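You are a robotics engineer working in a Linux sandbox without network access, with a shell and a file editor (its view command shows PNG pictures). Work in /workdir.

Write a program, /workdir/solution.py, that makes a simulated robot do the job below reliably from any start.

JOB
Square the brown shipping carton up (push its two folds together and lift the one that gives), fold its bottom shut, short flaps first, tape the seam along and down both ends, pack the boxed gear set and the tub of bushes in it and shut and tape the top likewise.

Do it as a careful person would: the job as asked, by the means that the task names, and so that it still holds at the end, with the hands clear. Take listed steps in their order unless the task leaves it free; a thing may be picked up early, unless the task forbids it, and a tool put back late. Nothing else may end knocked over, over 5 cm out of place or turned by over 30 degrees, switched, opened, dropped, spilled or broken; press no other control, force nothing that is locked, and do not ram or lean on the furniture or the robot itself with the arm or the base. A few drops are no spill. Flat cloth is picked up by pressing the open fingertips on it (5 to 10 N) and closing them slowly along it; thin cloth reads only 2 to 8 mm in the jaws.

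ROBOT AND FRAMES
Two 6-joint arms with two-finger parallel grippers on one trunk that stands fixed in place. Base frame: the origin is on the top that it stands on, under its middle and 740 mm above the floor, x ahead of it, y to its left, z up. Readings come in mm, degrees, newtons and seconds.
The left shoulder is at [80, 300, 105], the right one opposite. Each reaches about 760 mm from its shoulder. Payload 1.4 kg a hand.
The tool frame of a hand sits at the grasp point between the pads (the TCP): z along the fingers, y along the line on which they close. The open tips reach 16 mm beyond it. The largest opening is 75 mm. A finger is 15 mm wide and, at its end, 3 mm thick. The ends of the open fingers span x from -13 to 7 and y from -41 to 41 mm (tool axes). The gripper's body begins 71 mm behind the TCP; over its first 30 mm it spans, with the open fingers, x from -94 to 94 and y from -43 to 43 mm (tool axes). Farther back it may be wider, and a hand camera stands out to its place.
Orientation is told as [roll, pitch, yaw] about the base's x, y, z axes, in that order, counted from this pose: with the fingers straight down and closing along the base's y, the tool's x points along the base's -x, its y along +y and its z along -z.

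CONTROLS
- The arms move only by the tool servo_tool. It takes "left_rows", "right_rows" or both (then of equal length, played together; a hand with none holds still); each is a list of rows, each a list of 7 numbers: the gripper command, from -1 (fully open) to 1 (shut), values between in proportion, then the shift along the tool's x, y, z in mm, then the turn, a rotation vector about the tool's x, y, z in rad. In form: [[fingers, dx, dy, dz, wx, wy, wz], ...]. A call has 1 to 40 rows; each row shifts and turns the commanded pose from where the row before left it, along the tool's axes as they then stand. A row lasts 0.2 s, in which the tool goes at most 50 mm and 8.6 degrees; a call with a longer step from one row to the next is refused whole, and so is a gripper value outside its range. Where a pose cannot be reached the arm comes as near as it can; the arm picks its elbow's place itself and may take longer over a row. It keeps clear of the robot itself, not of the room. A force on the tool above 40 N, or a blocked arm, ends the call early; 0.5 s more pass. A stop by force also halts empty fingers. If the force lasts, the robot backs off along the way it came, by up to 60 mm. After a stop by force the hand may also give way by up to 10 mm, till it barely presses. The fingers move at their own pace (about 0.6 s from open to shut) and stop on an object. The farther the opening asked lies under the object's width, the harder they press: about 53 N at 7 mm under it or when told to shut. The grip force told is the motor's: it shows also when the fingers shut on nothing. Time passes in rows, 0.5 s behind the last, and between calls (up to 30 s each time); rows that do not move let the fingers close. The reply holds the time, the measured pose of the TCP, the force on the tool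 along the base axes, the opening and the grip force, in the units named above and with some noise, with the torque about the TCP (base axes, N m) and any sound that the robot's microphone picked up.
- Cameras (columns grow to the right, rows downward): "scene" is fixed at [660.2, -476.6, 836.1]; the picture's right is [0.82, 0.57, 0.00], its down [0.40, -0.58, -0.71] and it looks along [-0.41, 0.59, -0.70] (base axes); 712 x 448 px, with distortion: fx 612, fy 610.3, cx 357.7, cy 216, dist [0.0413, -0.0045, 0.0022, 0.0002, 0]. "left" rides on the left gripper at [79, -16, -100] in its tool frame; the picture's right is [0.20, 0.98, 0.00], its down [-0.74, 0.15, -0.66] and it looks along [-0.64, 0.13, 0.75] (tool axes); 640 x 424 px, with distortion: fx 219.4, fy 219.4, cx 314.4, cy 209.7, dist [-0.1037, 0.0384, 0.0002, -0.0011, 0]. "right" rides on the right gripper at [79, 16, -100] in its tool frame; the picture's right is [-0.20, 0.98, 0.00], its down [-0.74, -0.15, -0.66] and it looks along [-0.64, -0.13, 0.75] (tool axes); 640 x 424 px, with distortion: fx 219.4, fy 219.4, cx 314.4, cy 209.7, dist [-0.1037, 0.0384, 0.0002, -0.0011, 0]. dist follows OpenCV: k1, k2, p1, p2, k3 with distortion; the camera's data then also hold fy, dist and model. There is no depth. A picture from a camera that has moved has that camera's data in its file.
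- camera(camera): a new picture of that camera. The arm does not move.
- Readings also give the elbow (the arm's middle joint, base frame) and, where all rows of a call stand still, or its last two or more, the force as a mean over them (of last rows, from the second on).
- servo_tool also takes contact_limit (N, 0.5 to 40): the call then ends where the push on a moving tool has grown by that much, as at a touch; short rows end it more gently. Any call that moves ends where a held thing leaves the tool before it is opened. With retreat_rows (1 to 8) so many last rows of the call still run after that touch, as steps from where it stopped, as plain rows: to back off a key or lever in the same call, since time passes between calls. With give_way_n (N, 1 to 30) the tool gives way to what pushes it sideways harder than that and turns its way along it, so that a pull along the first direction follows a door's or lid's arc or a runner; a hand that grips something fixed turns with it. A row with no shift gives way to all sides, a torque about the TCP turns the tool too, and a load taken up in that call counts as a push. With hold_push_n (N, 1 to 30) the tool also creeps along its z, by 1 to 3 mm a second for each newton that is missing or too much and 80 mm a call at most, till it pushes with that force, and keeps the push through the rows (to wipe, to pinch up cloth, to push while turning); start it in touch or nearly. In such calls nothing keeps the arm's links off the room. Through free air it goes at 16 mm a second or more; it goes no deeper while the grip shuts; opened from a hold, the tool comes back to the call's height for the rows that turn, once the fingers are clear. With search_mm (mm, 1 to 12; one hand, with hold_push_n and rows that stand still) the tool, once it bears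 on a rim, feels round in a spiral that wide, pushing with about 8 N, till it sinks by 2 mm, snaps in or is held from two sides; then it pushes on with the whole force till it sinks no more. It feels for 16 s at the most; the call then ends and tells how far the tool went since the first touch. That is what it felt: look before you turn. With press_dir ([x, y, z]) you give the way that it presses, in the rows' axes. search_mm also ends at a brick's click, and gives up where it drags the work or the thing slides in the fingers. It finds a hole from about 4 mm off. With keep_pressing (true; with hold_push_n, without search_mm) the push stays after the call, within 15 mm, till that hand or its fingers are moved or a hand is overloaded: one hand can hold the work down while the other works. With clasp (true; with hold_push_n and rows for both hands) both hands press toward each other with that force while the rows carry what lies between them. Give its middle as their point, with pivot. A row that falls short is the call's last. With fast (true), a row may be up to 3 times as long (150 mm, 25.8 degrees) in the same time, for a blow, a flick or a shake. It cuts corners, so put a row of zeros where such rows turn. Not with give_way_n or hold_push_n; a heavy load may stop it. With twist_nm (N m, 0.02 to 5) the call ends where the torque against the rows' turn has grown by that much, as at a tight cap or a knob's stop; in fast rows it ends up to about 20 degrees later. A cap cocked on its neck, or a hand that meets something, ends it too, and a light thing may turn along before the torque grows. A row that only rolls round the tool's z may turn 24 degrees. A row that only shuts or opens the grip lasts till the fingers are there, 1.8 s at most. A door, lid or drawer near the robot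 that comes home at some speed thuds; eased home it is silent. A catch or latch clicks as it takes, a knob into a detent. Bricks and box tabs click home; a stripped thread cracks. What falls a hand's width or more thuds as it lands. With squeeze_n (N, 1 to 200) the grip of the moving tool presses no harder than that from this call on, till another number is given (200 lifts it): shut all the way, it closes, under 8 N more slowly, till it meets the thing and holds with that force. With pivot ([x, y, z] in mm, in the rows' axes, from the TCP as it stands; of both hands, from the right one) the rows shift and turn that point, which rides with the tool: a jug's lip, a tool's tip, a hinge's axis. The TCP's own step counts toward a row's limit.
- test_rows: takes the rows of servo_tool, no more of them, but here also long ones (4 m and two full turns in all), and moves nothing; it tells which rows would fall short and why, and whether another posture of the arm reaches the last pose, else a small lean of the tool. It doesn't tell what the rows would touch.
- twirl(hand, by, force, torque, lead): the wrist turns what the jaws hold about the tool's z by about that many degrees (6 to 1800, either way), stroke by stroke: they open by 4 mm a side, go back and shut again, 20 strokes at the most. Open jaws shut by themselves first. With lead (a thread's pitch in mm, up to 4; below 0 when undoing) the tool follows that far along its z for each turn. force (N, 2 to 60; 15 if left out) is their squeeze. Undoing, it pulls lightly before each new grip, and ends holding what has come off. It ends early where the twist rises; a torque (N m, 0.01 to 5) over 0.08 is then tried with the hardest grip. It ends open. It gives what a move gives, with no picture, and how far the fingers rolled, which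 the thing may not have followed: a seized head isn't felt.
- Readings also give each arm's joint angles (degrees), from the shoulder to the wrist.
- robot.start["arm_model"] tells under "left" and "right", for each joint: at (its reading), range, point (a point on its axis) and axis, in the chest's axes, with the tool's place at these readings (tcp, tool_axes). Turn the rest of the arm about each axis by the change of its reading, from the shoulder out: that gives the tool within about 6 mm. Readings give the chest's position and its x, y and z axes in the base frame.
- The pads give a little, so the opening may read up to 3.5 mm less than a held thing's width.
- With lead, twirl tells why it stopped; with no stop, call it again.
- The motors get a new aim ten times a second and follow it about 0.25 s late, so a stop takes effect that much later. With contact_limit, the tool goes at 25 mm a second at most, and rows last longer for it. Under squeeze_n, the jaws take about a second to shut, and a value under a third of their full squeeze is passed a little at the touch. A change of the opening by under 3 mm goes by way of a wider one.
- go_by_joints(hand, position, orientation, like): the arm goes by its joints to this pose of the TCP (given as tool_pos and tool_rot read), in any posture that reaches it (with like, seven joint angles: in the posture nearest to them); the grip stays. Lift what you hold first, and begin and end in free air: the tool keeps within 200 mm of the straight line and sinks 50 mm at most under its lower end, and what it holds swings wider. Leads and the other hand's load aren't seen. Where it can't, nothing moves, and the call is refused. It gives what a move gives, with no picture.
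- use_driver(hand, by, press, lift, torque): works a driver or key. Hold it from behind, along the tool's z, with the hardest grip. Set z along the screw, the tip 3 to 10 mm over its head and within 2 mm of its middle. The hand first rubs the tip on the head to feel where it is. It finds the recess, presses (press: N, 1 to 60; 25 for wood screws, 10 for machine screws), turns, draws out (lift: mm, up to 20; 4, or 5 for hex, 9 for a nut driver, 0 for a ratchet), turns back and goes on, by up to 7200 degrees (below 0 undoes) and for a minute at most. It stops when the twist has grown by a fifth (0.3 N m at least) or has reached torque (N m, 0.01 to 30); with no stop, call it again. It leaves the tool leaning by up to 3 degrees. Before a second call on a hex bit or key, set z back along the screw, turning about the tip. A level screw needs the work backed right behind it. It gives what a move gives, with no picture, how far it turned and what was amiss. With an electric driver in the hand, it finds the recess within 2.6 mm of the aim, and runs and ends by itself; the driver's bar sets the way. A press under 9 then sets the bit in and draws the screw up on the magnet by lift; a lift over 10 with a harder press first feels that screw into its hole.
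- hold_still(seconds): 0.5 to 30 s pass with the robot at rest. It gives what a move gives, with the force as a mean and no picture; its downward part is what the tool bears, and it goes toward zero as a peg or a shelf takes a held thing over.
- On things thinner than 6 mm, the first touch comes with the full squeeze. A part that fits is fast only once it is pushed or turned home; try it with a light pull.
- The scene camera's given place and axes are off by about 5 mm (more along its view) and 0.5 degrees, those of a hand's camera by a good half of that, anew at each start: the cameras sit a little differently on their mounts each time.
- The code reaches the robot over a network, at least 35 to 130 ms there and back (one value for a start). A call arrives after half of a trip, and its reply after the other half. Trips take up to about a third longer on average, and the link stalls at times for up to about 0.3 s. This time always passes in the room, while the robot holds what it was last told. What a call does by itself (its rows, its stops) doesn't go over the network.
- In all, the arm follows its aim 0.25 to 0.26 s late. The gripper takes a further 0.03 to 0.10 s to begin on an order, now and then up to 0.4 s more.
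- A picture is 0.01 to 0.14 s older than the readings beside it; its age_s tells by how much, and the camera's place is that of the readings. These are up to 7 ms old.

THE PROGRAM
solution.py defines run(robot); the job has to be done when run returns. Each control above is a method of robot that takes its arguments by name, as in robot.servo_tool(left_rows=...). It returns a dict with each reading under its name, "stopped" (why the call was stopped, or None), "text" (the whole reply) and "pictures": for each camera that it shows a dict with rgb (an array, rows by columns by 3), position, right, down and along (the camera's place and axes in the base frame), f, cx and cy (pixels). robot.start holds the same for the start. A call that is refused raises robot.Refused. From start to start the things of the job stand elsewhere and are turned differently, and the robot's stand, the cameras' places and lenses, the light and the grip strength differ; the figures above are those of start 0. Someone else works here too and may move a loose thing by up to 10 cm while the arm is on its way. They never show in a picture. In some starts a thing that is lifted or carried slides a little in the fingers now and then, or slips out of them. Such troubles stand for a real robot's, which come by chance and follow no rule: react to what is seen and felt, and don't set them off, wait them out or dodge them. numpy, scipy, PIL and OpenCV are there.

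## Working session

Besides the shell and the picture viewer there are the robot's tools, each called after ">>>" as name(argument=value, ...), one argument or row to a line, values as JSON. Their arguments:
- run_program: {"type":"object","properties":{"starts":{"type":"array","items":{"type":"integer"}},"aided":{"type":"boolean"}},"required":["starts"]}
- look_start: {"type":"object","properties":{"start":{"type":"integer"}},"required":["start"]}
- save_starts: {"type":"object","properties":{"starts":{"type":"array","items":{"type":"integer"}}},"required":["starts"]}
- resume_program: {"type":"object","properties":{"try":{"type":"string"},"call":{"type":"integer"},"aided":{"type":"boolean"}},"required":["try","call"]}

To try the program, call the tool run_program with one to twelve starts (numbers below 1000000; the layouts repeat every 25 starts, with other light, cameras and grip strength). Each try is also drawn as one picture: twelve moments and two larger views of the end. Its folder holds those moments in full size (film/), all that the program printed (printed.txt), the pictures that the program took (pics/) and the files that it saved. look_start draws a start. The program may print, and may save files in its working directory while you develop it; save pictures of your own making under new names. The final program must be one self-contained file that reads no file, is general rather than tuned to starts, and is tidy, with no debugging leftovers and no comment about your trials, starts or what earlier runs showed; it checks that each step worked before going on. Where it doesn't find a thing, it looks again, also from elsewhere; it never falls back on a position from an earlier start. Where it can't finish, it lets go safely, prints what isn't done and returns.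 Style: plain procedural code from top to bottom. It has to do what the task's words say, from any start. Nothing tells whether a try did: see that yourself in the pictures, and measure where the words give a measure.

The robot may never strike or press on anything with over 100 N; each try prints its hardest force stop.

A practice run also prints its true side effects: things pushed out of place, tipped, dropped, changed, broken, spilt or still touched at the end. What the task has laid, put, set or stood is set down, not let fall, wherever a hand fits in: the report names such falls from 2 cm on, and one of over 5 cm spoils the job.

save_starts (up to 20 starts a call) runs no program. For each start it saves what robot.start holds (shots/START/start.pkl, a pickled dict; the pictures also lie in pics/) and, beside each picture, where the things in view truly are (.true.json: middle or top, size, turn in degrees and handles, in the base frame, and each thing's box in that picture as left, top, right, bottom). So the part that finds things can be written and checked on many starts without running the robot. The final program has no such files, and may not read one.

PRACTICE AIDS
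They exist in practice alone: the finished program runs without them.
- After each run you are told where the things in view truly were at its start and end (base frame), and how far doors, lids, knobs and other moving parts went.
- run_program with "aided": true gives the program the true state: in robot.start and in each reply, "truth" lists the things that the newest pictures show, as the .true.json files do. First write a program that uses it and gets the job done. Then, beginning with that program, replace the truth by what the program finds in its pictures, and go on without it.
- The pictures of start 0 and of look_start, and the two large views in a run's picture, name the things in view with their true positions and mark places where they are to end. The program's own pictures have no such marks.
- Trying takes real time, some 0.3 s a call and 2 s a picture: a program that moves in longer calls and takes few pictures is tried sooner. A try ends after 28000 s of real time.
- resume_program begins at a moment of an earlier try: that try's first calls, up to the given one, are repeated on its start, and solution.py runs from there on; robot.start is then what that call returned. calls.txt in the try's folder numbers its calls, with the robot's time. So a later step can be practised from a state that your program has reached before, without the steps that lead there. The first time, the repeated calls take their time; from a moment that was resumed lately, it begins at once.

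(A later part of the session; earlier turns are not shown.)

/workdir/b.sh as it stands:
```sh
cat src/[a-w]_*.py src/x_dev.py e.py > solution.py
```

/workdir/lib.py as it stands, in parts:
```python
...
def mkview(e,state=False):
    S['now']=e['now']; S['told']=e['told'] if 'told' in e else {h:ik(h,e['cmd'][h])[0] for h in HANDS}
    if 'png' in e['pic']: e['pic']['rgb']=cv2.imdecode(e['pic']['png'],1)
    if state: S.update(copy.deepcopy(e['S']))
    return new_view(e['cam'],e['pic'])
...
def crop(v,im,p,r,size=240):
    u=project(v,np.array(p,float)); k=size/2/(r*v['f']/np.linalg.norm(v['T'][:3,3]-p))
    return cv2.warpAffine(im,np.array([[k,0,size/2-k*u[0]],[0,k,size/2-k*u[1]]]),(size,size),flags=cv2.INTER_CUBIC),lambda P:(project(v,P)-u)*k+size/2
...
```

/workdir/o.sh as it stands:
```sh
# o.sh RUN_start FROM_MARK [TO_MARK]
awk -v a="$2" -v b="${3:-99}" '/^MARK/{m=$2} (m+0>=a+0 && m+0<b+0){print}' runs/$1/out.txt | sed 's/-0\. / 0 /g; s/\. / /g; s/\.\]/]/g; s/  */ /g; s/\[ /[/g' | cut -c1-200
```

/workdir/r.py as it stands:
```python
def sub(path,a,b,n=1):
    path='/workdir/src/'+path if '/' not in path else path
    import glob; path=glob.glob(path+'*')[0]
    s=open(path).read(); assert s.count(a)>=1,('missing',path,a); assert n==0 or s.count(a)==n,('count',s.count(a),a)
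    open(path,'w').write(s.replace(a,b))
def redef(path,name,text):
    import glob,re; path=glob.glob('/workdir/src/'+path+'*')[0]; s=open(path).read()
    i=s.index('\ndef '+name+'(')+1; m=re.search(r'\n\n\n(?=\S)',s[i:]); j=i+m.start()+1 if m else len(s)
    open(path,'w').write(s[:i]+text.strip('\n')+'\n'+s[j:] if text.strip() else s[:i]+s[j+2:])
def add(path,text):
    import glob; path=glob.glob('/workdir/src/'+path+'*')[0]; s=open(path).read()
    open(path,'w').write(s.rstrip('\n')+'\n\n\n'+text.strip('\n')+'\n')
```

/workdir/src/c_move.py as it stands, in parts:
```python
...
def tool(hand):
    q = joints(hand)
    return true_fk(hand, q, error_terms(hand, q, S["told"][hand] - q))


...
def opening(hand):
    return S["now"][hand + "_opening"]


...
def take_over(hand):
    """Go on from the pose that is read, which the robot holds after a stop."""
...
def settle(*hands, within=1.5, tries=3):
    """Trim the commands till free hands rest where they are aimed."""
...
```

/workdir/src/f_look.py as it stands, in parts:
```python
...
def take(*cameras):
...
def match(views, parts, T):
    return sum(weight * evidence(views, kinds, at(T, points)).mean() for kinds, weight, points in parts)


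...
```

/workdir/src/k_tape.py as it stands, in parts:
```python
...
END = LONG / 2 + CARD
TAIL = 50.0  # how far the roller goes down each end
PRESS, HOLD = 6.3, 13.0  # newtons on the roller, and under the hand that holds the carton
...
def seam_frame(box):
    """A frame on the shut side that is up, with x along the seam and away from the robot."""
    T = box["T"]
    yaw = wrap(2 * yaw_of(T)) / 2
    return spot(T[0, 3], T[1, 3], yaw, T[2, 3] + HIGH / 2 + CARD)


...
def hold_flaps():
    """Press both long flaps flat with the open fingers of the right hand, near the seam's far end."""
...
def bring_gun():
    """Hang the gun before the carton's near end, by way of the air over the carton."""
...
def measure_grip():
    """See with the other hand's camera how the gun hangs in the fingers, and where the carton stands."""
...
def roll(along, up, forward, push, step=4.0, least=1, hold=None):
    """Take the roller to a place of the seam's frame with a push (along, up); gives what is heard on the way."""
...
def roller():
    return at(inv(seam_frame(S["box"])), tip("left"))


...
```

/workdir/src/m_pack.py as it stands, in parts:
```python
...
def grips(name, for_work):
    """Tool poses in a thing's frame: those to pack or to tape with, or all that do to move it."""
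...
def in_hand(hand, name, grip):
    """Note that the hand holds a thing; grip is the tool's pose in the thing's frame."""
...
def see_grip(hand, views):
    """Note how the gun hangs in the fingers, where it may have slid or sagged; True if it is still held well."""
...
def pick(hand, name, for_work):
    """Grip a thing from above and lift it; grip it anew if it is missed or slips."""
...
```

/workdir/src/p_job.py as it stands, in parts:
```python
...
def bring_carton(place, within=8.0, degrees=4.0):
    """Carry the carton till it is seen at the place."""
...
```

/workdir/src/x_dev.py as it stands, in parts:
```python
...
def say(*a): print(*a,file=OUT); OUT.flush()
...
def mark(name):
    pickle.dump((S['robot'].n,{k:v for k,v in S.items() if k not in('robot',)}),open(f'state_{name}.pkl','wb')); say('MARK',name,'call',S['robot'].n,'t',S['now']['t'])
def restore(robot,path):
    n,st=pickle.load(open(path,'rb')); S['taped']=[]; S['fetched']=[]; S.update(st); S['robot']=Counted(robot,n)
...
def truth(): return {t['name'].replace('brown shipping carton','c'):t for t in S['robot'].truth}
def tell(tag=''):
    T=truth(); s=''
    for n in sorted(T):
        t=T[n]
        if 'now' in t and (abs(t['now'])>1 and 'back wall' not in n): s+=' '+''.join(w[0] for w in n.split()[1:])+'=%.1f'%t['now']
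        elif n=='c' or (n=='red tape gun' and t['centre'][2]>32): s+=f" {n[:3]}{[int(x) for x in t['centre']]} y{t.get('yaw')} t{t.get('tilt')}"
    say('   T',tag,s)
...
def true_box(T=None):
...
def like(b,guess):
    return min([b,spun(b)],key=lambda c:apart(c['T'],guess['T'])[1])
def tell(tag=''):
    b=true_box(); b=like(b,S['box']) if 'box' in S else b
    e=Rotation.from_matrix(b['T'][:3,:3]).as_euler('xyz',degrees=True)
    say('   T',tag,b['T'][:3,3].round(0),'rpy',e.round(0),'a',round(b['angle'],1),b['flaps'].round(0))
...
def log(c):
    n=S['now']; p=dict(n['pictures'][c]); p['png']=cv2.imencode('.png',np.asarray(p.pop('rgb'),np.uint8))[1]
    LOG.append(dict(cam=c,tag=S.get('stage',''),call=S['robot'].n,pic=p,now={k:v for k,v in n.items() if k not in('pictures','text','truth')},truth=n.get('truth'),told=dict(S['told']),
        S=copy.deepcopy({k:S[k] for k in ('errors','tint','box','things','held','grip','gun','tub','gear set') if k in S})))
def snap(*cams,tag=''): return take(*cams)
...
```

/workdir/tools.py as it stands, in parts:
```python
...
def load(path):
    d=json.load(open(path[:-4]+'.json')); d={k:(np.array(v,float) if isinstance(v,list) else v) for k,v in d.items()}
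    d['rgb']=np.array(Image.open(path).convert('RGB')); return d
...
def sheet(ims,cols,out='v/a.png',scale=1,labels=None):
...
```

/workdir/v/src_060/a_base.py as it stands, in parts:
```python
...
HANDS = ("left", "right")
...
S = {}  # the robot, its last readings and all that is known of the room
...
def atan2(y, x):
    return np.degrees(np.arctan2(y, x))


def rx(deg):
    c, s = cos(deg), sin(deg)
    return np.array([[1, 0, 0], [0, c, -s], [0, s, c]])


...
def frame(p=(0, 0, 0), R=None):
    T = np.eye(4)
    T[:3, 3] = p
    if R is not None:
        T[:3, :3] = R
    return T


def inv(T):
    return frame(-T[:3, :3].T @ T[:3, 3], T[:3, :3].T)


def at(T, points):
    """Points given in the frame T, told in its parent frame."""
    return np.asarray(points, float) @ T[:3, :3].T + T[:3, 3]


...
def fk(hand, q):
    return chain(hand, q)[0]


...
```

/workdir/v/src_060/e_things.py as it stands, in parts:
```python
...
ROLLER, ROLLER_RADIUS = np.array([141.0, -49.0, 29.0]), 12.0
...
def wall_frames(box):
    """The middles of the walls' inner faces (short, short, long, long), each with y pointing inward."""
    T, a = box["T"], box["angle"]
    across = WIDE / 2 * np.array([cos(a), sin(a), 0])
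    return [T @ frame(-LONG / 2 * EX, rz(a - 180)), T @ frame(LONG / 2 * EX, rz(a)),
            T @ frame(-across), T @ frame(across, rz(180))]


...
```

```bash
cd /workdir && cat > tp.sh <<'E'
sh o.sh $1 $2 $3 | grep '^roll\|^EXC' | sed 's/heard: //; s/rip, /r/g; s/rip/r/; s/^roll //' | python3 -c "
import sys,re
o=''
for l in sys.stdin:
    if l.startswith('EXC'): print(o,'\n  ',l[:70].strip()); o=''; continue
    m=re.match(r'(\S+) (\S+) (\S+) \[(.*?)\] \[(.*?)\] ?(.*)',l); f=[float(x) for x in m[5].split()]
    n=sum(x*x for x in f)**.5
    if n>3.2 or m[6].strip(): o+='%s/%d(%s)%.0fN%s '%(m[1],float(m[2]),','.join(m[4].split()),n,m[6].strip())
print(o)"
E
for s in 0 2 17 9; do echo "=== $s"; sh tp.sh 069_start$s 4 5; done; for s in 0 9; do echo "=== top $s"; sh tp.sh 069_start$s 9 11; done
```

```text
=== 0
-137/-50(-141,-3,-51)5N -121/-50(-114,3,-49)6Nr -116/-9(-114,3,-12)6Nr -91/12(-87,6,9)6N 0/12(-17,9,9)5N 60/12(37,11,12)4Nsnap  
   EXC Trouble('the tape does not hold the flaps from end to end') attemp
-137/-50(-136,-1,-50)4N -121/-50(-115,1,-51)6Nr -117/-9(-114,-1,-10)6Nr -87/12(-90,1,9)5Nr 0/12(-9,3,10)7Nrrrrr 60/12(53,2,11)5Nrrr 60/12(54,2,11)4N 94/12(85,3,11)5Nrr 110/12(100,2,11)5Nr 121/-13(118,-1,-13)5Nr 121/-50(117,-2,-44)6Nrr 121/-50(117,-2,-45)5N 121/-50(117,-2,-48)5Nsnap 
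=== 2
-121/-50(-112,2,-50)6Nr -114/-9(-109,2,-13)6N -121/-50(-111,2,-54)7N -113/-9(-104,1,-11)7Nr -88/12(-87,1,11)6Nr 0/12(-13,2,10)6Nrrr 60/12(47,2,11)5Nrr 60/12(54,2,11)5Nr 94/12(83,3,10)6Nr 110/12(99,3,11)7Nr 121/10(113,1,11)1Nr 130/-12(113,-1,11)6N 134/-14(113,-1,11)6N 138/-16(114,0,10)7N 142/-18(116,0,10)7N 146/-20(124,0,8)8N 121/-13(132,-2,-15)4N 121/-13(126,-3,-14)7Nr 121/-50(125,-5,-48)8Nrr 121/-50(124,-5,-45)7N 121/-50(126,-6,-45)8Nsnap  
   EXC Trouble('the tape does not hold the flaps from end to end') attemp
-121/-50(-114,-1,-45)5N -116/-9(-110,-3,-2)5N -121/-50(-109,0,-51)7N -111/-9(-104,-2,-12)7N -121/-50(-104,4,-51)9N -106/-9(-90,3,-13)8N  
   EXC Trouble('the tape does not hold the flaps from end to end') attemp
-121/-50(-111,1,-51)5N -113/-9(-109,-2,-10)6N -121/-50(-110,2,-51)7N -112/-9(-104,-1,-10)7N -121/-50(-105,3,-51)9N -107/-9(-91,2,-12)8N  
   EXC Trouble('the tape does not hold the flaps from end to end') attemp

=== 17
-137/-50(-138,-2,-53)5N -121/-50(-120,-1,-43)4N -121/-50(-117,2,-47)7N -119/-9(-115,1,-8)7N -137/-50(-131,-2,-46)7N -121/-50(-118,2,-52)4N -121/-50(-114,3,-57)9N -116/-9(-108,3,-15)8N -137/-50(-129,0,-53)6N -121/-50(-117,1,-51)5N -121/-50(-110,4,-56)11N -112/-9(-101,3,-14)10N  
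   EXC Trouble('the carton is not seen as it should be') attempt:2270 > t
-137/-50(-135,-3,-52)3N -121/-50(-116,2,-50)6N -118/-9(-114,3,-9)6N -121/-50(-114,3,-56)8N -116/-9(-110,1,-13)7N -121/-50(-110,3,-55)9N -112/-9(-104,3,-14)9N  
   EXC Trouble('the tape does not hold the flaps from end to end') attemp
-121/-50(-114,1,-50)6N -116/-9(-112,1,-7)6N -121/-50(-112,3,-56)8N -114/-9(-108,1,-12)8N -137/-12(-126,0,-15)3N -121/-50(-108,3,-57)9N -110/-9(-99,2,-15)9N -127/80(-131,0,79)4N  
   EXC Trouble('the tape does not hold the flaps from end to end') attemp

=== 9
-121/-50(-116,0,-51)6Nr -118/-9(-113,2,-14)6Nr -118/3(-116,2,-3)3N -118/23(-118,1,18)3N -93/12(-91,2,10)9Nr 0/12(-4,3,8)9Nrrrrr 60/12(54,4,9)7Nrrr 60/12(57,4,9)6N 94/12(89,4,9)6Nrr 110/12(104,4,9)6Nr 121/-13(120,2,-13)7Nr 121/-50(120,2,-48)7Nrr 121/-50(119,2,-50)7N 121/-50(120,1,-50)7Nsnap 
=== top 0
-121/-50(-120,-4,-46)6N -121/-50(-117,-1,-50)7Nr -119/-9(-115,-1,-11)7Nr -119/3(-115,-2,1)5N -119/23(-117,-4,25)3N -94/19(-96,-6,27)3N -94/12(-94,1,10)6Nr 0/12(-11,2,8)5Nrrrrr 60/12(52,2,8)4Nrrr 60/12(56,2,9)4Nr 94/12(85,1,8)5Nr 110/12(102,1,9)5Nr 121/-13(118,1,-14)6Nr 121/-50(117,-1,-44)5Nr 121/-50(116,-2,-46)6N 121/-50(119,-2,-45)6Nsnap  
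   EXC Trouble('the tape does not hold the flaps from end to end') attemp
-121/-50(-115,1,-48)7N -117/-9(-114,1,-10)6N -137/-12(-129,1,-12)3N -137/-50(-132,1,-46)6N -121/-50(-113,2,-54)8N -115/-9(-107,4,-15)8N -137/-12(-125,3,-18)3N -137/-50(-128,1,-50)4N -121/-50(-107,4,-58)11N -109/-9(-96,4,-20)9N -137/-12(-124,3,-21)4N  
   EXC Trouble('the tape does not hold the flaps from end to end') attemp
-121/-50(-114,4,-54)6Nr -116/-9(-113,1,-15)7Nr -116/3(-114,0,-3)4N -91/12(-91,3,8)7Nr 0/12(-9,5,6)6Nrrrrr 60/12(48,4,8)5Nrrr 60/12(51,4,8)5N 94/12(81,5,9)5Nrr 110/12(100,5,9)6Nr 121/-13(120,0,-14)6Nr 121/-50(119,-2,-46)6Nrr 121/-50(119,0,-47)6N 121/-50(120,0,-49)6Nsnap  
   EXC Trouble('the tape does not hold the flaps from end to end') attemp

=== top 9
-137/-50(-141,0,-44)5N -121/-50(-118,-1,-52)6Nr -120/-9(-117,1,-19)7Nr -95/12(-92,2,7)10Nr 0/12(-4,2,6)7Nrrrrr 60/12(54,3,6)6Nrrr 60/12(57,2,6)5N 94/12(86,5,6)6Nr 110/12(103,4,6)5Nr 121/-13(119,3,-17)7Nr 121/-50(118,2,-50)6Nrr 121/-50(118,2,-53)7Nsnap, r 
```

```bash
cd /workdir && cat q.py; python3 - <<'E'
import pickle
for s in (0,2,17,9):
    L=pickle.load(open(f'runs/069_start{s}/log.pkl','rb'))
    print(s,' '.join(f"{i}:{e['call']}{e['cam'][0]}" for i,e in enumerate(L) if e['tag'] in (4,9) and i>1 and e['cam']=='right'))
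E
```

```text
# crops round the carton: q.py RUN cols radius size range
from lib import *
import sys
L=pickle.load(open(sorted(glob.glob('runs/'+sys.argv[1]+'*'))[-1]+'/log.pkl','rb')); I=list(eval(sys.argv[5])); ims=[]
for i in I:
    v=mkview(L[i],True); ims.append(crop(v,v['rgb'],S['box']['T'][:3,3]+[0,0,50],float(sys.argv[3]),int(sys.argv[4]))[0])
sheet(ims,int(sys.argv[2]),labels=[f"{i%len(L)} c{L[i]['call']}" for i in I])
0 56:217r 62:238r 68:271r 71:282r 77:303r 83:349r 123:533r 129:552r 135:600r 138:611r 144:631r 150:676r 153:687r 159:707r 165:753r 168:764r
2 71:291r 77:352r 80:363r 86:386r 92:432r 95:443r 98:456r 104:478r 110:520r 113:531r
17 62:238r 68:259r 74:303r 77:308r 80:319r 83:331r 89:348r 95:387r 98:398r 101:410r 107:432r 113:475r 116:486r
9 56:212r 62:231r 68:280r 115:485r 121:535r
```

```bash
cd /workdir && sh o.sh 069_start2 4 5 | grep -B1 '^EXC' | head -3;  sh o.sh 069_start0 9 | grep -B1 '^EXC'; cat > q.py <<'E'
# crops round the carton: q.py cols radius size RUN:i,j,k ...
from lib import *
import sys
ims=[];labs=[]
for a in sys.argv[4:]:
    run,I=a.split(':'); L=pickle.load(open('runs/'+run.replace('_','_start')+'/log.pkl','rb'))
    for i in eval('['+I+']'):
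        v=mkview(L[i],True); ims.append(crop(v,v['rgb'],S['box']['T'][:3,3]+[0,0,20],float(sys.argv[2]),int(sys.argv[3]))[0]); labs.append(f"{run} {i%len(L)} c{L[i]['call']}")
sheet(ims,int(sys.argv[1]),labels=labs)
E
python3 q.py 4 190 320 069_17:67,68,72,73 069_2:75,76,77 069_0:133,134,135 069_9:119,121
```

```text
 V 0.69 [256 88 121] yaw 39 a 91 [90 90 91 67 2 -1 3 1] | err [8 3 -2] 1.8 -1.0 [-2 0 1 -23 3 -1 2 0]
EXC Trouble('the tape does not hold the flaps from end to end') attempt:2270 > tape:2215
--
 V 0.66 [250 87 49] yaw 40 a 92 [90 90 90 90 90 90 83 73] | err [-2 4 -0] 1.4 1.6 [0 0 0 0 0 0 -8 -18]
EXC Trouble('the tape does not hold the flaps from end to end') attempt:2270 > tape:2215
--
 V 0.66 [259 90 49] yaw 43 a 92 [90 90 90 90 90 90 86 71] | err [-2 4 -0] 1.5 1.9 [0 0 0 0 0 0 -5 -19]
EXC Trouble('the tape does not hold the flaps from end to end') attempt:2270 > tape:2215
--
 V 0.63 [264 92 49] yaw 46 a 92 [90 90 90 90 90 90 81 69] | err [-2 3 -0] 1.2 1.6 [0 0 0 0 0 0 -9 -21]
EXC Trouble('the tape does not hold the flaps from end to end') attempt:2270 > tape:2215
```

View /workdir/v/a.png

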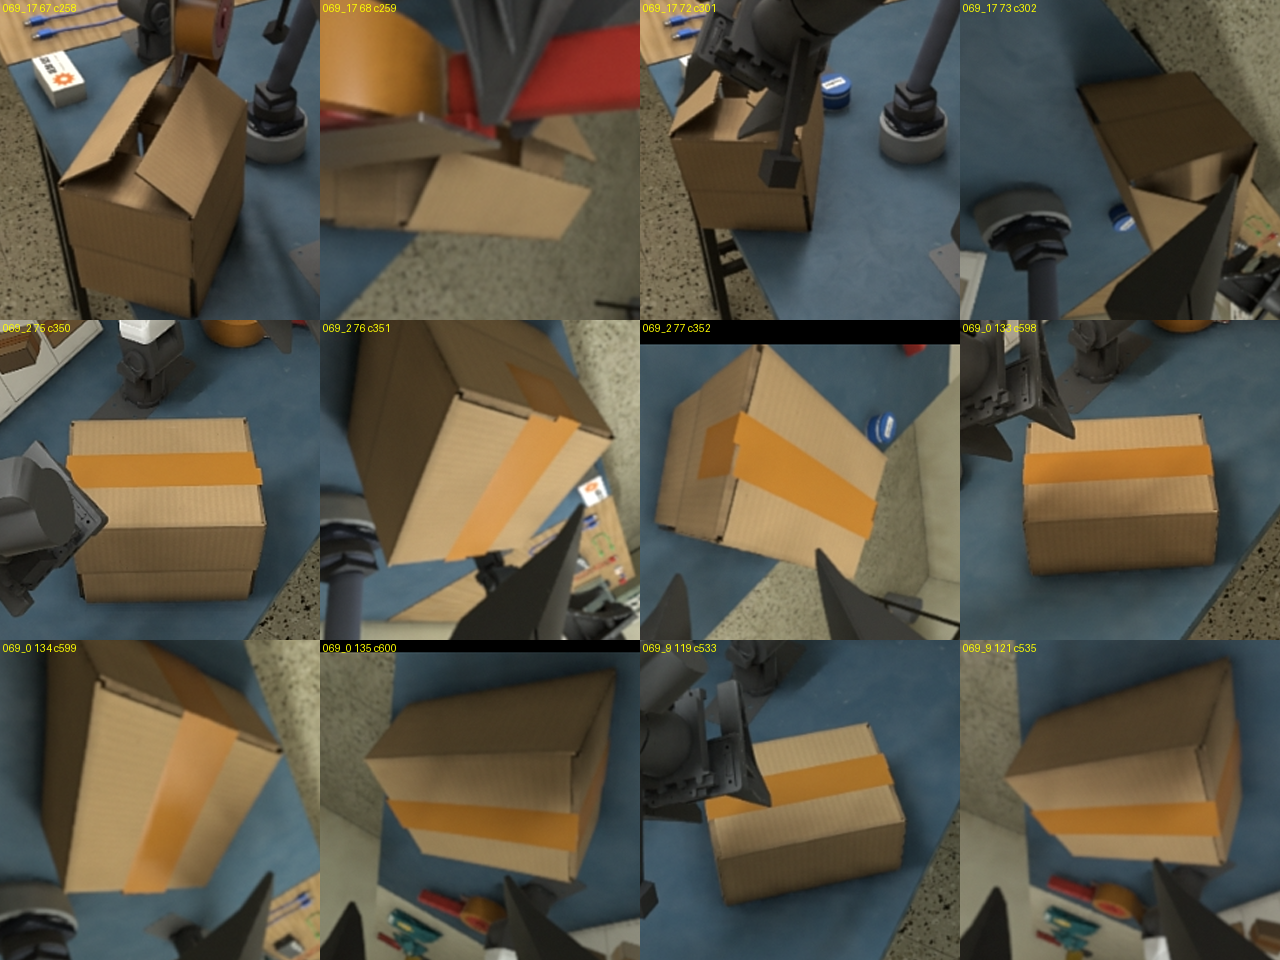

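```bash
cd /workdir && cat > e.py <<'E'
def trial(robot):
    restore(robot,'/workdir/runs/069_start17/state_4.pkl')
    bring_carton(S["station"], 10, 4); pick("left", "gun", True); bring_gun(); measure_grip(); hold_flaps(); mark(40)
    r=12; g0=S['grip'].copy(); S['heard']=''
    for yaw,fw in ((0,5),(4,5),(-4,5),(0,10),(0,0),(0,-5),(0,-10)):
        S['grip']=frame(ROLLER)@frame(R=rx(yaw))@frame(-ROLLER)@g0
        say('TRY',yaw,fw)
        roll(-END - r - 16, -TAIL, fw, (0, 0), 6)
        roll(-END - r, -TAIL, fw, (0.7, 0))
        roll(-END - r, -TAIL, fw, (PRESS, 0), least=4, hold=(-0.4 * PRESS, -HOLD))
        take('scene'); say(truth()['red tape gun']); tell(); say(S['now']['left_ft_force'],S['now']['text'][-150:])
        near = roller()[0] + r - 2
        roll(near - r, -20, fw, (PRESS, 0), 5)
        if 'rip' in S['heard']: break
        roll(-END - r - 16, -20, fw, (0, 0), least=4, hold=(0, -9))
E
sh b.sh
```

```text
(no output)
```

>>> resume_program(
  try="069_start17",
  call=227,
  aided=true,
)

```text
start 17: the program ran to its end; ended at 604 s after 42 calls; force stops 0; side effects: order box back bottom is still touched; order box front bottom is still touched; order gun is still touched; picture: runs/070_start17/film.png
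truly, at the start (base frame, mm): boxed gear set middle [181.0, -52.0, 18.0], turned -67.0 degrees; brown shipping carton inside top [213.0, 166.0, 79.0], turned 89.0 degrees; brown shipping carton back bottom flap middle [261.0, 315.0, 11.0], turned to 0.0 degrees (shut 90.0, open 0.0); brown shipping carton right bottom flap middle [258.0, 345.0, 4.0], turned to -0.0 degrees (shut 90.0, open 0.0); brown shipping carton front bottom flap middle [257.0, 165.0, 2.0], turned to 0.0 degrees (shut 90.0, open 0.0); brown shipping carton left bottom flap middle [252.0, 135.0, 8.0], turned to 0.0 degrees (shut 90.0, open 0.0); brown shipping carton back wall middle [174.0, 317.0, 11.0], turned to 178.0 degrees (shut 90.0, open 0.0); brown shipping carton right wall middle [175.0, 347.0, 4.0], turned to 2.0 degrees (shut 90.0, open 0.0); blue plug middle [225.0, -444.0, 7.0], turned -90.0 degrees; blue plug middle [225.0, -496.0, 7.0], turned -90.0 degrees; brown shipping carton left wall middle [170.0, 137.0, 8.0], turned to 2.0 degrees (shut 90.0, open 0.0); brown shipping carton back top flap middle [88.0, 319.0, 11.0], turned to 0.0 degrees (shut 90.0, open 0.0); brown shipping carton right top flap middle [93.0, 349.0, 4.0], turned to -0.0 degrees (shut 90.0, open 0.0); brown shipping carton front top flap middle [84.0, 169.0, 2.0], turned to 0.0 degrees (shut 90.0, open 0.0); brown shipping carton left top flap middle [87.0, 139.0, 8.0], turned to 0.0 degrees (shut 90.0, open 0.0); blue motor lead middle [101.0, -470.0, 3.0]
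truly, at the end (base frame, mm): brown shipping carton middle [283.0, 58.0, 125.0], turned 46.0 degrees; boxed gear set middle [242.0, -281.0, 18.0], turned -88.0 degrees; brown shipping carton inside top [228.0, 111.0, 168.0], turned 46.0 degrees; brown shipping carton right bottom flap middle [276.0, 164.0, 168.0], turned to 90.1 degrees (shut 90.0, open 0.0); brown shipping carton back bottom flap middle [204.0, 142.0, 174.0], turned to 90.3 degrees (shut 90.0, open 0.0); brown shipping carton front bottom flap middle [256.0, 85.0, 173.0], turned to 90.3 degrees (shut 90.0, open 0.0); red tape gun middle [113.0, 3.0, 292.0], turned -144.0 degrees; brown shipping carton right wall middle [302.0, 190.0, 123.0], turned to 88.0 degrees (shut 90.0, open 0.0); brown shipping carton back wall middle [175.0, 168.0, 126.0], turned to 92.0 degrees (shut 90.0, open 0.0); brown shipping carton left bottom flap middle [183.0, 63.0, 170.0], turned to 91.0 degrees (shut 90.0, open 0.0); brown shipping carton right top flap middle [301.0, 190.0, 41.0], turned to -0.0 degrees (shut 90.0, open 0.0); brown shipping carton back top flap middle [173.0, 167.0, 40.0], turned to 0.6 degrees (shut 90.0, open 0.0); carton leaflet middle [-189.0, 191.0, 133.0], turned 85.0 degrees
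truly, parts that move: brown shipping carton back bottom flap turns from 90 (shut) to 0 (open) degrees: 0 at the start, -1.5 to 90.4 on the way, 90.3 at the end; brown shipping carton right bottom flap turns from 90 (shut) to 0 (open) degrees: -0 at the start, -0 to 148.8 on the way, 90.1 at the end; brown shipping carton front bottom flap turns from 90 (shut) to 0 (open) degrees: 0 at the start, -1.4 to 90.3 on the way, 90.3 at the end; brown shipping carton left bottom flap turns from 90 (shut) to 0 (open) degrees: 0 at the start, 0 to 150.6 on the way, 91 at the end; brown shipping carton back wall turns from 90 (shut) to 0 (open) degrees: 178 at the start, 45 to 178 on the way, 92 at the end; brown shipping carton right wall turns from 90 (shut) to 0 (open) degrees: 2 at the start, 2 to 135 on the way, 88 at the end; brown shipping carton left wall turns from 90 (shut) to 0 (open) degrees: 2 at the start, 2 to 135 on the way, 88 at the end; brown shipping carton back top flap turns from 90 (shut) to 0 (open) degrees: 0 at the start, -0.6 to 6.8 on the way, 0.6 at the end
```

```bash
cd /workdir && sh o.sh 070_start17 40 | grep -v '^chest\|^right\|^[0-9a-z_ ]*:' | cut -c1-170 | head -60
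```

```text
MARK 40 call 264 t 598.3
TRY 0 5
roll -137 -50.0 5 [-140 -2 -50] [-1.9 2.7 3.5] 
roll -121 -50.0 5 [-124 -1 -48] [-1.6 2.6 1.8] 
roll -121 -50.0 5 [-119 0 -52] [2 6.3 2.3] 
{'name': 'red tape gun', 'centre': [113.0, 2.0, 264.0], 'size': [307.0, 125.0, 58.0], 'yaw': -139.0, 'tilt': 90, 'foot_top_z': [106.0, 422.0], 'handles': [[131.0, 19.0, 3
 T [228 113 124] rpy [0 1 46] a 88.0 [91 90 90 90 -1 0 1 0]
[-4.5, -6.3, -1.0] taken
roll -121 -20 5 [-117 2 -23] [3.9 4.5 1.1] heard: rip
real 93
```

```bash
cd /workdir && python3 q.py 4 190 320 069_17:74,77,80,83,95,101,113 069_2:113 069_0:74,75,76,77; grep -n "heard\|snap\|rip" runs/069_start17/out.txt | grep -v grip | head
```

```text
(no output)
```

View /workdir/v/a.png

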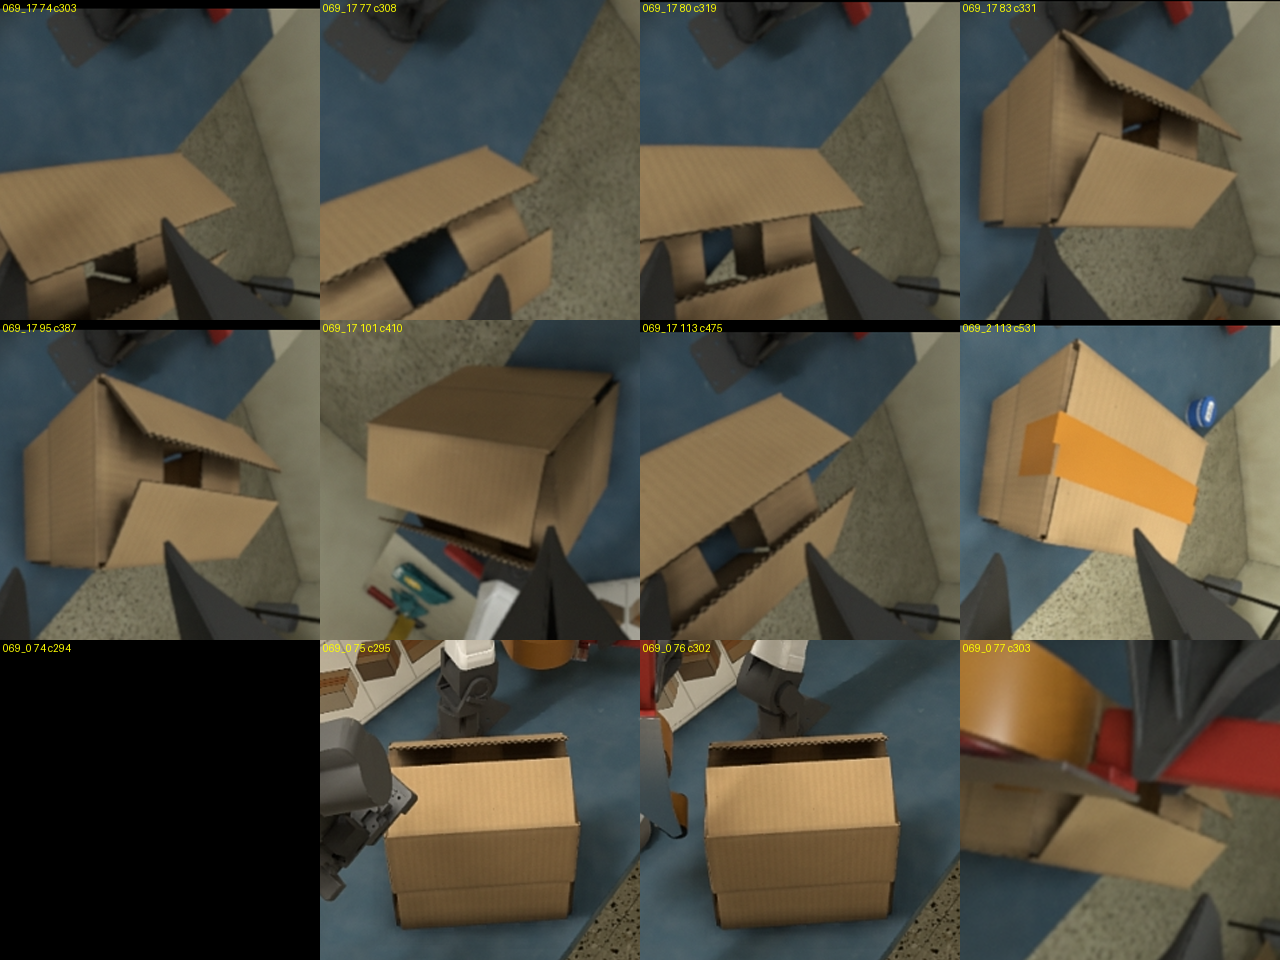

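```bash
cd /workdir && cat > e.py <<'E'
def pose():
    t=truth()['red tape gun']; b=like(true_box(),S['box']); seam=seam_frame(b); G=tool('left')@inv(G0)
    d=seam[:3,:3].T@(np.array(t['handles'][0])-t['centre'])
    W=min(wall_frames(b)[:2],key=lambda W:W[0,3])
    say('  fw',round(atan2(d[0],d[2])-10.4,1),'side',round(atan2(d[1],d[2]),1),'skew',np.degrees(np.arcsin(G[:3,2]@W[:3,1])).round(1),'centre',at(inv(seam),t['centre']).round(0),'c',b['T'][:3,3].round(0))
def trial(robot):
    global G0
    restore(robot,'/workdir/runs/070_start17/state_40.pkl')
    r=12; G0=g0=S['grip'].copy(); S['heard']=''
    for yaw,fw,P in ((14,5,6.3),(-14,5,6.3),(10,5,6.3),(-10,5,6.3),(7,5,6.3),(-7,5,6.3),(4,5,6.3),(-4,5,6.3),(0,5,6.3)):
        S['grip']=frame(ROLLER)@frame(R=rx(yaw))@frame(-ROLLER)@g0
        say('TRY',yaw,fw,P)
        roll(-END - r - 18, -TAIL, fw, (0, 0), 6)
        roll(-END - r-abs(yaw)*.4, -TAIL, fw, (0.7, 0))
        roll(-END - r-abs(yaw)*.4, -TAIL, fw, (P, 0), least=4, hold=(-0.4 * P, -HOLD))
        take('scene'); pose()
        near = roller()[0] + r - 2
        roll(near - r, -15, fw, (P, 0), 5)
        if 'rip' in S['heard']: break
        roll(-END - r - 18, -20, fw, (0, 0), least=4, hold=(0, -9))
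E
sh b.sh
```

```text
(no output)
```

>>> resume_program(
  try="070_start17",
  call=264,
  aided=true,
)

```text
start 17: the program ran to its end; ended at 605 s after 5 calls; force stops 0; side effects: order box back bottom is still touched; order box front bottom is still touched; order gun is still touched; picture: runs/071_start17/film.png
truly, at the start (base frame, mm): boxed gear set middle [181.0, -52.0, 18.0], turned -67.0 degrees; brown shipping carton inside top [213.0, 166.0, 79.0], turned 89.0 degrees; brown shipping carton back bottom flap middle [261.0, 315.0, 11.0], turned to 0.0 degrees (shut 90.0, open 0.0); brown shipping carton right bottom flap middle [258.0, 345.0, 4.0], turned to -0.0 degrees (shut 90.0, open 0.0); brown shipping carton front bottom flap middle [257.0, 165.0, 2.0], turned to 0.0 degrees (shut 90.0, open 0.0); brown shipping carton left bottom flap middle [252.0, 135.0, 8.0], turned to 0.0 degrees (shut 90.0, open 0.0); brown shipping carton back wall middle [174.0, 317.0, 11.0], turned to 178.0 degrees (shut 90.0, open 0.0); brown shipping carton right wall middle [175.0, 347.0, 4.0], turned to 2.0 degrees (shut 90.0, open 0.0); blue plug middle [225.0, -444.0, 7.0], turned -90.0 degrees; blue plug middle [225.0, -496.0, 7.0], turned -90.0 degrees; brown shipping carton left wall middle [170.0, 137.0, 8.0], turned to 2.0 degrees (shut 90.0, open 0.0); brown shipping carton back top flap middle [88.0, 319.0, 11.0], turned to 0.0 degrees (shut 90.0, open 0.0); brown shipping carton right top flap middle [93.0, 349.0, 4.0], turned to -0.0 degrees (shut 90.0, open 0.0); brown shipping carton front top flap middle [84.0, 169.0, 2.0], turned to 0.0 degrees (shut 90.0, open 0.0); brown shipping carton left top flap middle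 [87.0, 139.0, 8.0], turned to 0.0 degrees (shut 90.0, open 0.0); blue motor lead middle [101.0, -470.0, 3.0]
truly, at the end (base frame, mm): brown shipping carton middle [282.0, 58.0, 125.0], turned 46.0 degrees; boxed gear set middle [242.0, -281.0, 18.0], turned -88.0 degrees; brown shipping carton inside top [228.0, 112.0, 168.0], turned 46.0 degrees; brown shipping carton right bottom flap middle [277.0, 164.0, 168.0], turned to 90.1 degrees (shut 90.0, open 0.0); brown shipping carton back bottom flap middle [204.0, 142.0, 174.0], turned to 90.3 degrees (shut 90.0, open 0.0); brown shipping carton front bottom flap middle [256.0, 85.0, 173.0], turned to 90.3 degrees (shut 90.0, open 0.0); red tape gun middle [106.0, 10.0, 296.0], turned -137.0 degrees; brown shipping carton right wall middle [303.0, 190.0, 123.0], turned to 88.0 degrees (shut 90.0, open 0.0); brown shipping carton back wall middle [175.0, 168.0, 127.0], turned to 92.0 degrees (shut 90.0, open 0.0); brown shipping carton left bottom flap middle [183.0, 63.0, 171.0], turned to 91.0 degrees (shut 90.0, open 0.0); brown shipping carton right top flap middle [301.0, 189.0, 41.0], turned to -0.0 degrees (shut 90.0, open 0.0); brown shipping carton left wall middle [155.0, 36.0, 129.0], turned to 88.0 degrees (shut 90.0, open 0.0); brown shipping carton back top flap middle [173.0, 167.0, 40.0], turned to 0.5 degrees (shut 90.0, open 0.0); carton leaflet middle [-189.0, 191.0, 133.0], turned 85.0 degrees
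truly, parts that move: brown shipping carton back bottom flap turns from 90 (shut) to 0 (open) degrees: 0 at the start, 0 to 90.3 on the way, 90.3 at the end; brown shipping carton right bottom flap turns from 90 (shut) to 0 (open) degrees: -0 at the start, -0 to 90.1 on the way, 90.1 at the end; brown shipping carton front bottom flap turns from 90 (shut) to 0 (open) degrees: 0 at the start, 0 to 90.3 on the way, 90.3 at the end; brown shipping carton left bottom flap turns from 90 (shut) to 0 (open) degrees: 0 at the start, 0 to 91 on the way, 91 at the end; brown shipping carton back wall turns from 90 (shut) to 0 (open) degrees: 178 at the start, 88.8 to 178 on the way, 92 at the end; brown shipping carton right wall turns from 90 (shut) to 0 (open) degrees: 2 at the start, 2 to 91.2 on the way, 88 at the end; brown shipping carton left wall turns from 90 (shut) to 0 (open) degrees: 2 at the start, 2 to 91.2 on the way, 88 at the end; brown shipping carton back top flap turns from 90 (shut) to 0 (open) degrees: 0 at the start, -0.3 to 0.5 on the way, 0.5 at the end
```

```bash
cd /workdir && sh o.sh 071_start17 0 | grep -v 'roll -139' | cut -c1-170 | head -60
```

```text
TRY 14 5 6.3
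roll -127 -50.0 5 [-126 -2 -46] [-0.7 1.6 0.6] 
roll -127 -50.0 5 [-121 -1 -50] [2.9 5.2 0.6] 
 fw 4.6 side -2.5 skew 11.7 centre [-161 17 88] c [228 113 125]
roll -123 -15 5 [-120 -1 -19] [2.4 6.2 1.6] heard: rip
real 14
```

```bash
cd /workdir && python3 - <<'E'
from r import *
add('x_','''
def restore_log(robot,run,k,call):
    restore(robot,f'/workdir/runs/{run}/state_{k}.pkl')
    e=[e for e in pickle.load(open(f'/workdir/runs/{run}/log.pkl','rb')) if e['call']==call][0]
    S.update(e['S']); S['now']={**e['now'],**robot.start}; S['robot'].n=call
    if 'aim' in e['S']: return
    for h in HANDS:
        take_over(h); S['told'][h]=e['told'][h]; S['cmd'][h]=fk(h,e['told'][h]); S['jaws'][h]=opening(h)
''')
sub('x_',"('errors','tint','box','things','held','grip','gun','tub','gear set') if k in S","S if k not in ('robot','now','postures','eyes')")
E
cat > e.py <<'E'
def pose():
    t=truth()['red tape gun']; b=like(true_box(),S['box']); seam=seam_frame(b); G=tool('left')@inv(G0)
    d=seam[:3,:3].T@(np.array(t['handles'][0])-t['centre'])
    W=min(wall_frames(b)[:2],key=lambda W:W[0,3])
    say('  fw',round(atan2(d[0],d[2])-10.4,1),'side',round(atan2(d[1],d[2]),1),'skew',np.degrees(np.arcsin(G[:3,2]@W[:3,1])).round(1),'centre',at(inv(seam),t['centre']).round(0),'c',b['T'][:3,3].round(0),seam[:3,:3].T@S['now']['left_ft_force'],t['foot_top_z'])
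def trial(robot):
    global G0
    restore_log(robot,'069_start17',4,260)
    S['first grip']=grips('gun',True)[0]; in_hand('left','gun',S['grip']); S['jaws']['left']=0
    see_grip('left',take('scene','right','left')); hold_flaps()
    r=12; G0=g0=S['grip'].copy(); S['heard']=''
    for st,fw,P in ((1,5,10.3),(1,5,6.3),(1,5,4.3),(1,0,6.3),(0,5,6.3),(0,-5,6.3)):
        say('TRY',st,fw,P)
        S['trim']['left']*=st
        roll(-END - r - 16, -TAIL, fw, (0, 0), 6)
        if st: settle('left',within=2.5)
        roll(-END - r, -TAIL, fw, (0.7, 0))
        roll(-END - r, -TAIL, fw, (P, 0), least=4, hold=(-0.4 * P, -HOLD))
        take('scene'); pose()
        near = roller()[0] + r - 2
        roll(near - r, -9, fw, (P, 0), 5)
        take('scene'); pose()
        if 'rip' in S['heard']: break
        roll(-END - r - 16, -12, fw, (0, 0), least=4, hold=(0, -9))
E
sh b.sh
```

```text
(no output)
```

>>> resume_program(
  try="069_start17",
  call=260,
  aided=true,
)

```text
start 17: the program ran to its end; ended at 659 s after 56 calls; force stops 0; side effects: order box back bottom is still touched; order box front bottom is still touched; order gun is still touched; picture: runs/072_start17/film.png
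truly, at the start (base frame, mm): boxed gear set middle [181.0, -52.0, 18.0], turned -67.0 degrees; brown shipping carton inside top [213.0, 166.0, 79.0], turned 89.0 degrees; brown shipping carton back bottom flap middle [261.0, 315.0, 11.0], turned to 0.0 degrees (shut 90.0, open 0.0); brown shipping carton right bottom flap middle [258.0, 345.0, 4.0], turned to -0.0 degrees (shut 90.0, open 0.0); brown shipping carton front bottom flap middle [257.0, 165.0, 2.0], turned to 0.0 degrees (shut 90.0, open 0.0); brown shipping carton left bottom flap middle [252.0, 135.0, 8.0], turned to 0.0 degrees (shut 90.0, open 0.0); brown shipping carton back wall middle [174.0, 317.0, 11.0], turned to 178.0 degrees (shut 90.0, open 0.0); brown shipping carton right wall middle [175.0, 347.0, 4.0], turned to 2.0 degrees (shut 90.0, open 0.0); blue plug middle [225.0, -444.0, 7.0], turned -90.0 degrees; blue plug middle [225.0, -496.0, 7.0], turned -90.0 degrees; brown shipping carton left wall middle [170.0, 137.0, 8.0], turned to 2.0 degrees (shut 90.0, open 0.0); brown shipping carton back top flap middle [88.0, 319.0, 11.0], turned to 0.0 degrees (shut 90.0, open 0.0); brown shipping carton right top flap middle [93.0, 349.0, 4.0], turned to -0.0 degrees (shut 90.0, open 0.0); brown shipping carton front top flap middle [84.0, 169.0, 2.0], turned to 0.0 degrees (shut 90.0, open 0.0); brown shipping carton left top flap middle [87.0, 139.0, 8.0], turned to 0.0 degrees (shut 90.0, open 0.0); blue motor lead middle [101.0, -470.0, 3.0]
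truly, at the end (base frame, mm): brown shipping carton middle [300.0, 62.0, 124.0], turned 52.0 degrees; boxed gear set middle [242.0, -281.0, 18.0], turned -88.0 degrees; brown shipping carton inside top [241.0, 110.0, 167.0], turned 52.0 degrees; brown shipping carton right bottom flap middle [284.0, 166.0, 168.0], turned to 90.0 degrees (shut 90.0, open 0.0); brown shipping carton back bottom flap middle [213.0, 137.0, 173.0], turned to 90.3 degrees (shut 90.0, open 0.0); brown shipping carton front bottom flap middle [271.0, 86.0, 172.0], turned to 90.3 degrees (shut 90.0, open 0.0); red tape gun middle [92.0, -24.0, 293.0], turned 52.0 degrees; brown shipping carton right wall middle [307.0, 195.0, 123.0], turned to 88.0 degrees (shut 90.0, open 0.0); brown shipping carton back wall middle [182.0, 161.0, 126.0], turned to 92.0 degrees (shut 90.0, open 0.0); brown shipping carton left bottom flap middle [201.0, 57.0, 170.0], turned to 90.9 degrees (shut 90.0, open 0.0); brown shipping carton right top flap middle [306.0, 195.0, 41.0], turned to -0.0 degrees (shut 90.0, open 0.0); brown shipping carton back top flap middle [180.0, 160.0, 39.0], turned to -0.6 degrees (shut 90.0, open 0.0); carton leaflet middle [-189.0, 191.0, 133.0], turned 85.0 degrees
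truly, parts that move: brown shipping carton back bottom flap turns from 90 (shut) to 0 (open) degrees: 0 at the start, 0 to 90.3 on the way, 90.3 at the end; brown shipping carton right bottom flap turns from 90 (shut) to 0 (open) degrees: -0 at the start, -0 to 90.1 on the way, 90 at the end; brown shipping carton front bottom flap turns from 90 (shut) to 0 (open) degrees: 0 at the start, 0 to 90.3 on the way, 90.3 at the end; brown shipping carton left bottom flap turns from 90 (shut) to 0 (open) degrees: 0 at the start, 0 to 91 on the way, 90.9 at the end; brown shipping carton back wall turns from 90 (shut) to 0 (open) degrees: 178 at the start, 88.8 to 178 on the way, 92 at the end; brown shipping carton right wall turns from 90 (shut) to 0 (open) degrees: 2 at the start, 2 to 91.2 on the way, 88 at the end; brown shipping carton left wall turns from 90 (shut) to 0 (open) degrees: 2 at the start, 2 to 91.2 on the way, 88 at the end; brown shipping carton back top flap turns from 90 (shut) to 0 (open) degrees: 0 at the start, -0.8 to 0.3 on the way, -0.6 at the end
```

```bash
cd /workdir && sh o.sh 072_start17 0 | grep -v 'roll -137' | cut -c1-170 | head -60
```

```text
grip [-4 -4 3] 0.39 [0 -0.5 1.4 -0.1 -2.6 -0.2] 0.47 [-54.1 -16.5 22.6] -3.6
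 G centre [4 -2 31] handle [-90 -18 30] torques [-96 -129 192 -16 17 22]
TRY 1 5 10.3
roll -121 -50.0 5 [-120 1 -44] [-1.5 2.5 1.8] 
roll -121 -50.0 5 [-110 3 -50] [5.2 8.5 2.9] 
 fw 4.9 side -2.8 skew 2.7 centre [-159 29 91] c [239 112 124] [-10.5 -0.5 -2.1] [109.0, 426.0]
roll -112 -9 5 [-99 5 -11] [5.2 7.9 1.5] 
 fw 6.4 side -1.7 skew 1.8 centre [-151 32 129] c [243 113 125] [-8.1 2.9 -9.6] [146.0, 466.0]
TRY 1 5 6.3
roll -121 -50.0 5 [-120 -1 -48] [-2.8 3.3 2.2] 
roll -121 -50.0 5 [-114 2 -52] [1.6 5.9 1.8] 
 fw 4.1 side -1.8 skew 2.9 centre [-159 32 88] c [241 111 124] [-6.7 -0.8 0.1] [106.0, 422.0]
roll -116 -9 5 [-112 2 -10] [2.3 5.8 1.1] 
 fw 5.6 side -1.5 skew 3.0 centre [-155 32 130] c [241 111 124] [-5.2 3.2 -9.1] [147.0, 465.0]
TRY 1 5 4.3
roll -121 -50.0 5 [-118 0 -52] [-2.7 3.1 2.1] 
roll -121 -50.0 5 [-115 2 -55] [0 5 2.3] 
 fw 4.1 side -1.8 skew 3.2 centre [-161 31 84] c [241 111 124] [-6.3 -0.7 -1.2] [102.0, 418.0]
roll -117 -9 5 [-114 2 -13] [2 3.7 0.7] 
 fw 5.0 side -1.9 skew 3.5 centre [-158 32 126] c [241 111 124] [-3.4 2.3 -8.8] [144.0, 461.0]
TRY 1 0 6.3
roll -121 -50.0 0 [-116 2 -53] [-1.9 2.1 2.4] 
roll -121 -50.0 0 [-114 3 -56] [1.8 5.9 2.9] 
 fw -1.1 side -1.1 skew 3.4 centre [-173 33 80] c [241 111 124] [-8.5 1.1 -0.9] [101.0, 411.0]
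roll -116 -9 0 [-113 3 -14] [3.8 4.9 1.2] 
 fw 0.7 side -1.4 skew 3.3 centre [-169 33 123] c [241 111 124] [-4.2 3.8 -8 ] [145.0, 453.0]
TRY 0 5 6.3
roll -121 -50.0 5 [-121 -1 -49] [-1.5 2 1.2] 
roll -121 -50.0 5 [-114 1 -53] [2.3 5.3 1.4] 
 fw 3.7 side -2.2 skew 3.1 centre [-161 32 86] c [241 111 124] [-8.1 0.6 -1.3] [104.0, 420.0]
roll -116 -9 5 [-112 0 -11] [3.2 4.8 -0.1] 
 fw 4.6 side -1.4 skew 3.0 centre [-157 30 129] c [241 112 124] [-5.2 2.7 -8.5] [146.0, 464.0]
TRY 0 -5 6.3
roll -121 -50.0 -5 [-120 0 -49] [-0.7 1.1 1.5] 
roll -121 -50.0 -5 [-113 2 -53] [2.5 4.9 2.6] 
 fw -6.6 side -0.9 skew 3.1 centre [-186 32 78] c [241 111 124] [-9.5 0.9 -1.4] [94.0, 414.0]
roll -115 -9 -5 [-112 -1 -13] [0.9 6.5 2.2] 
 fw -5.3 side -0.6 skew 3.2 centre [-182 31 117] c [241 111 124] [-7.4 2.8 -7.5] [134.0, 452.0]
real 135
```

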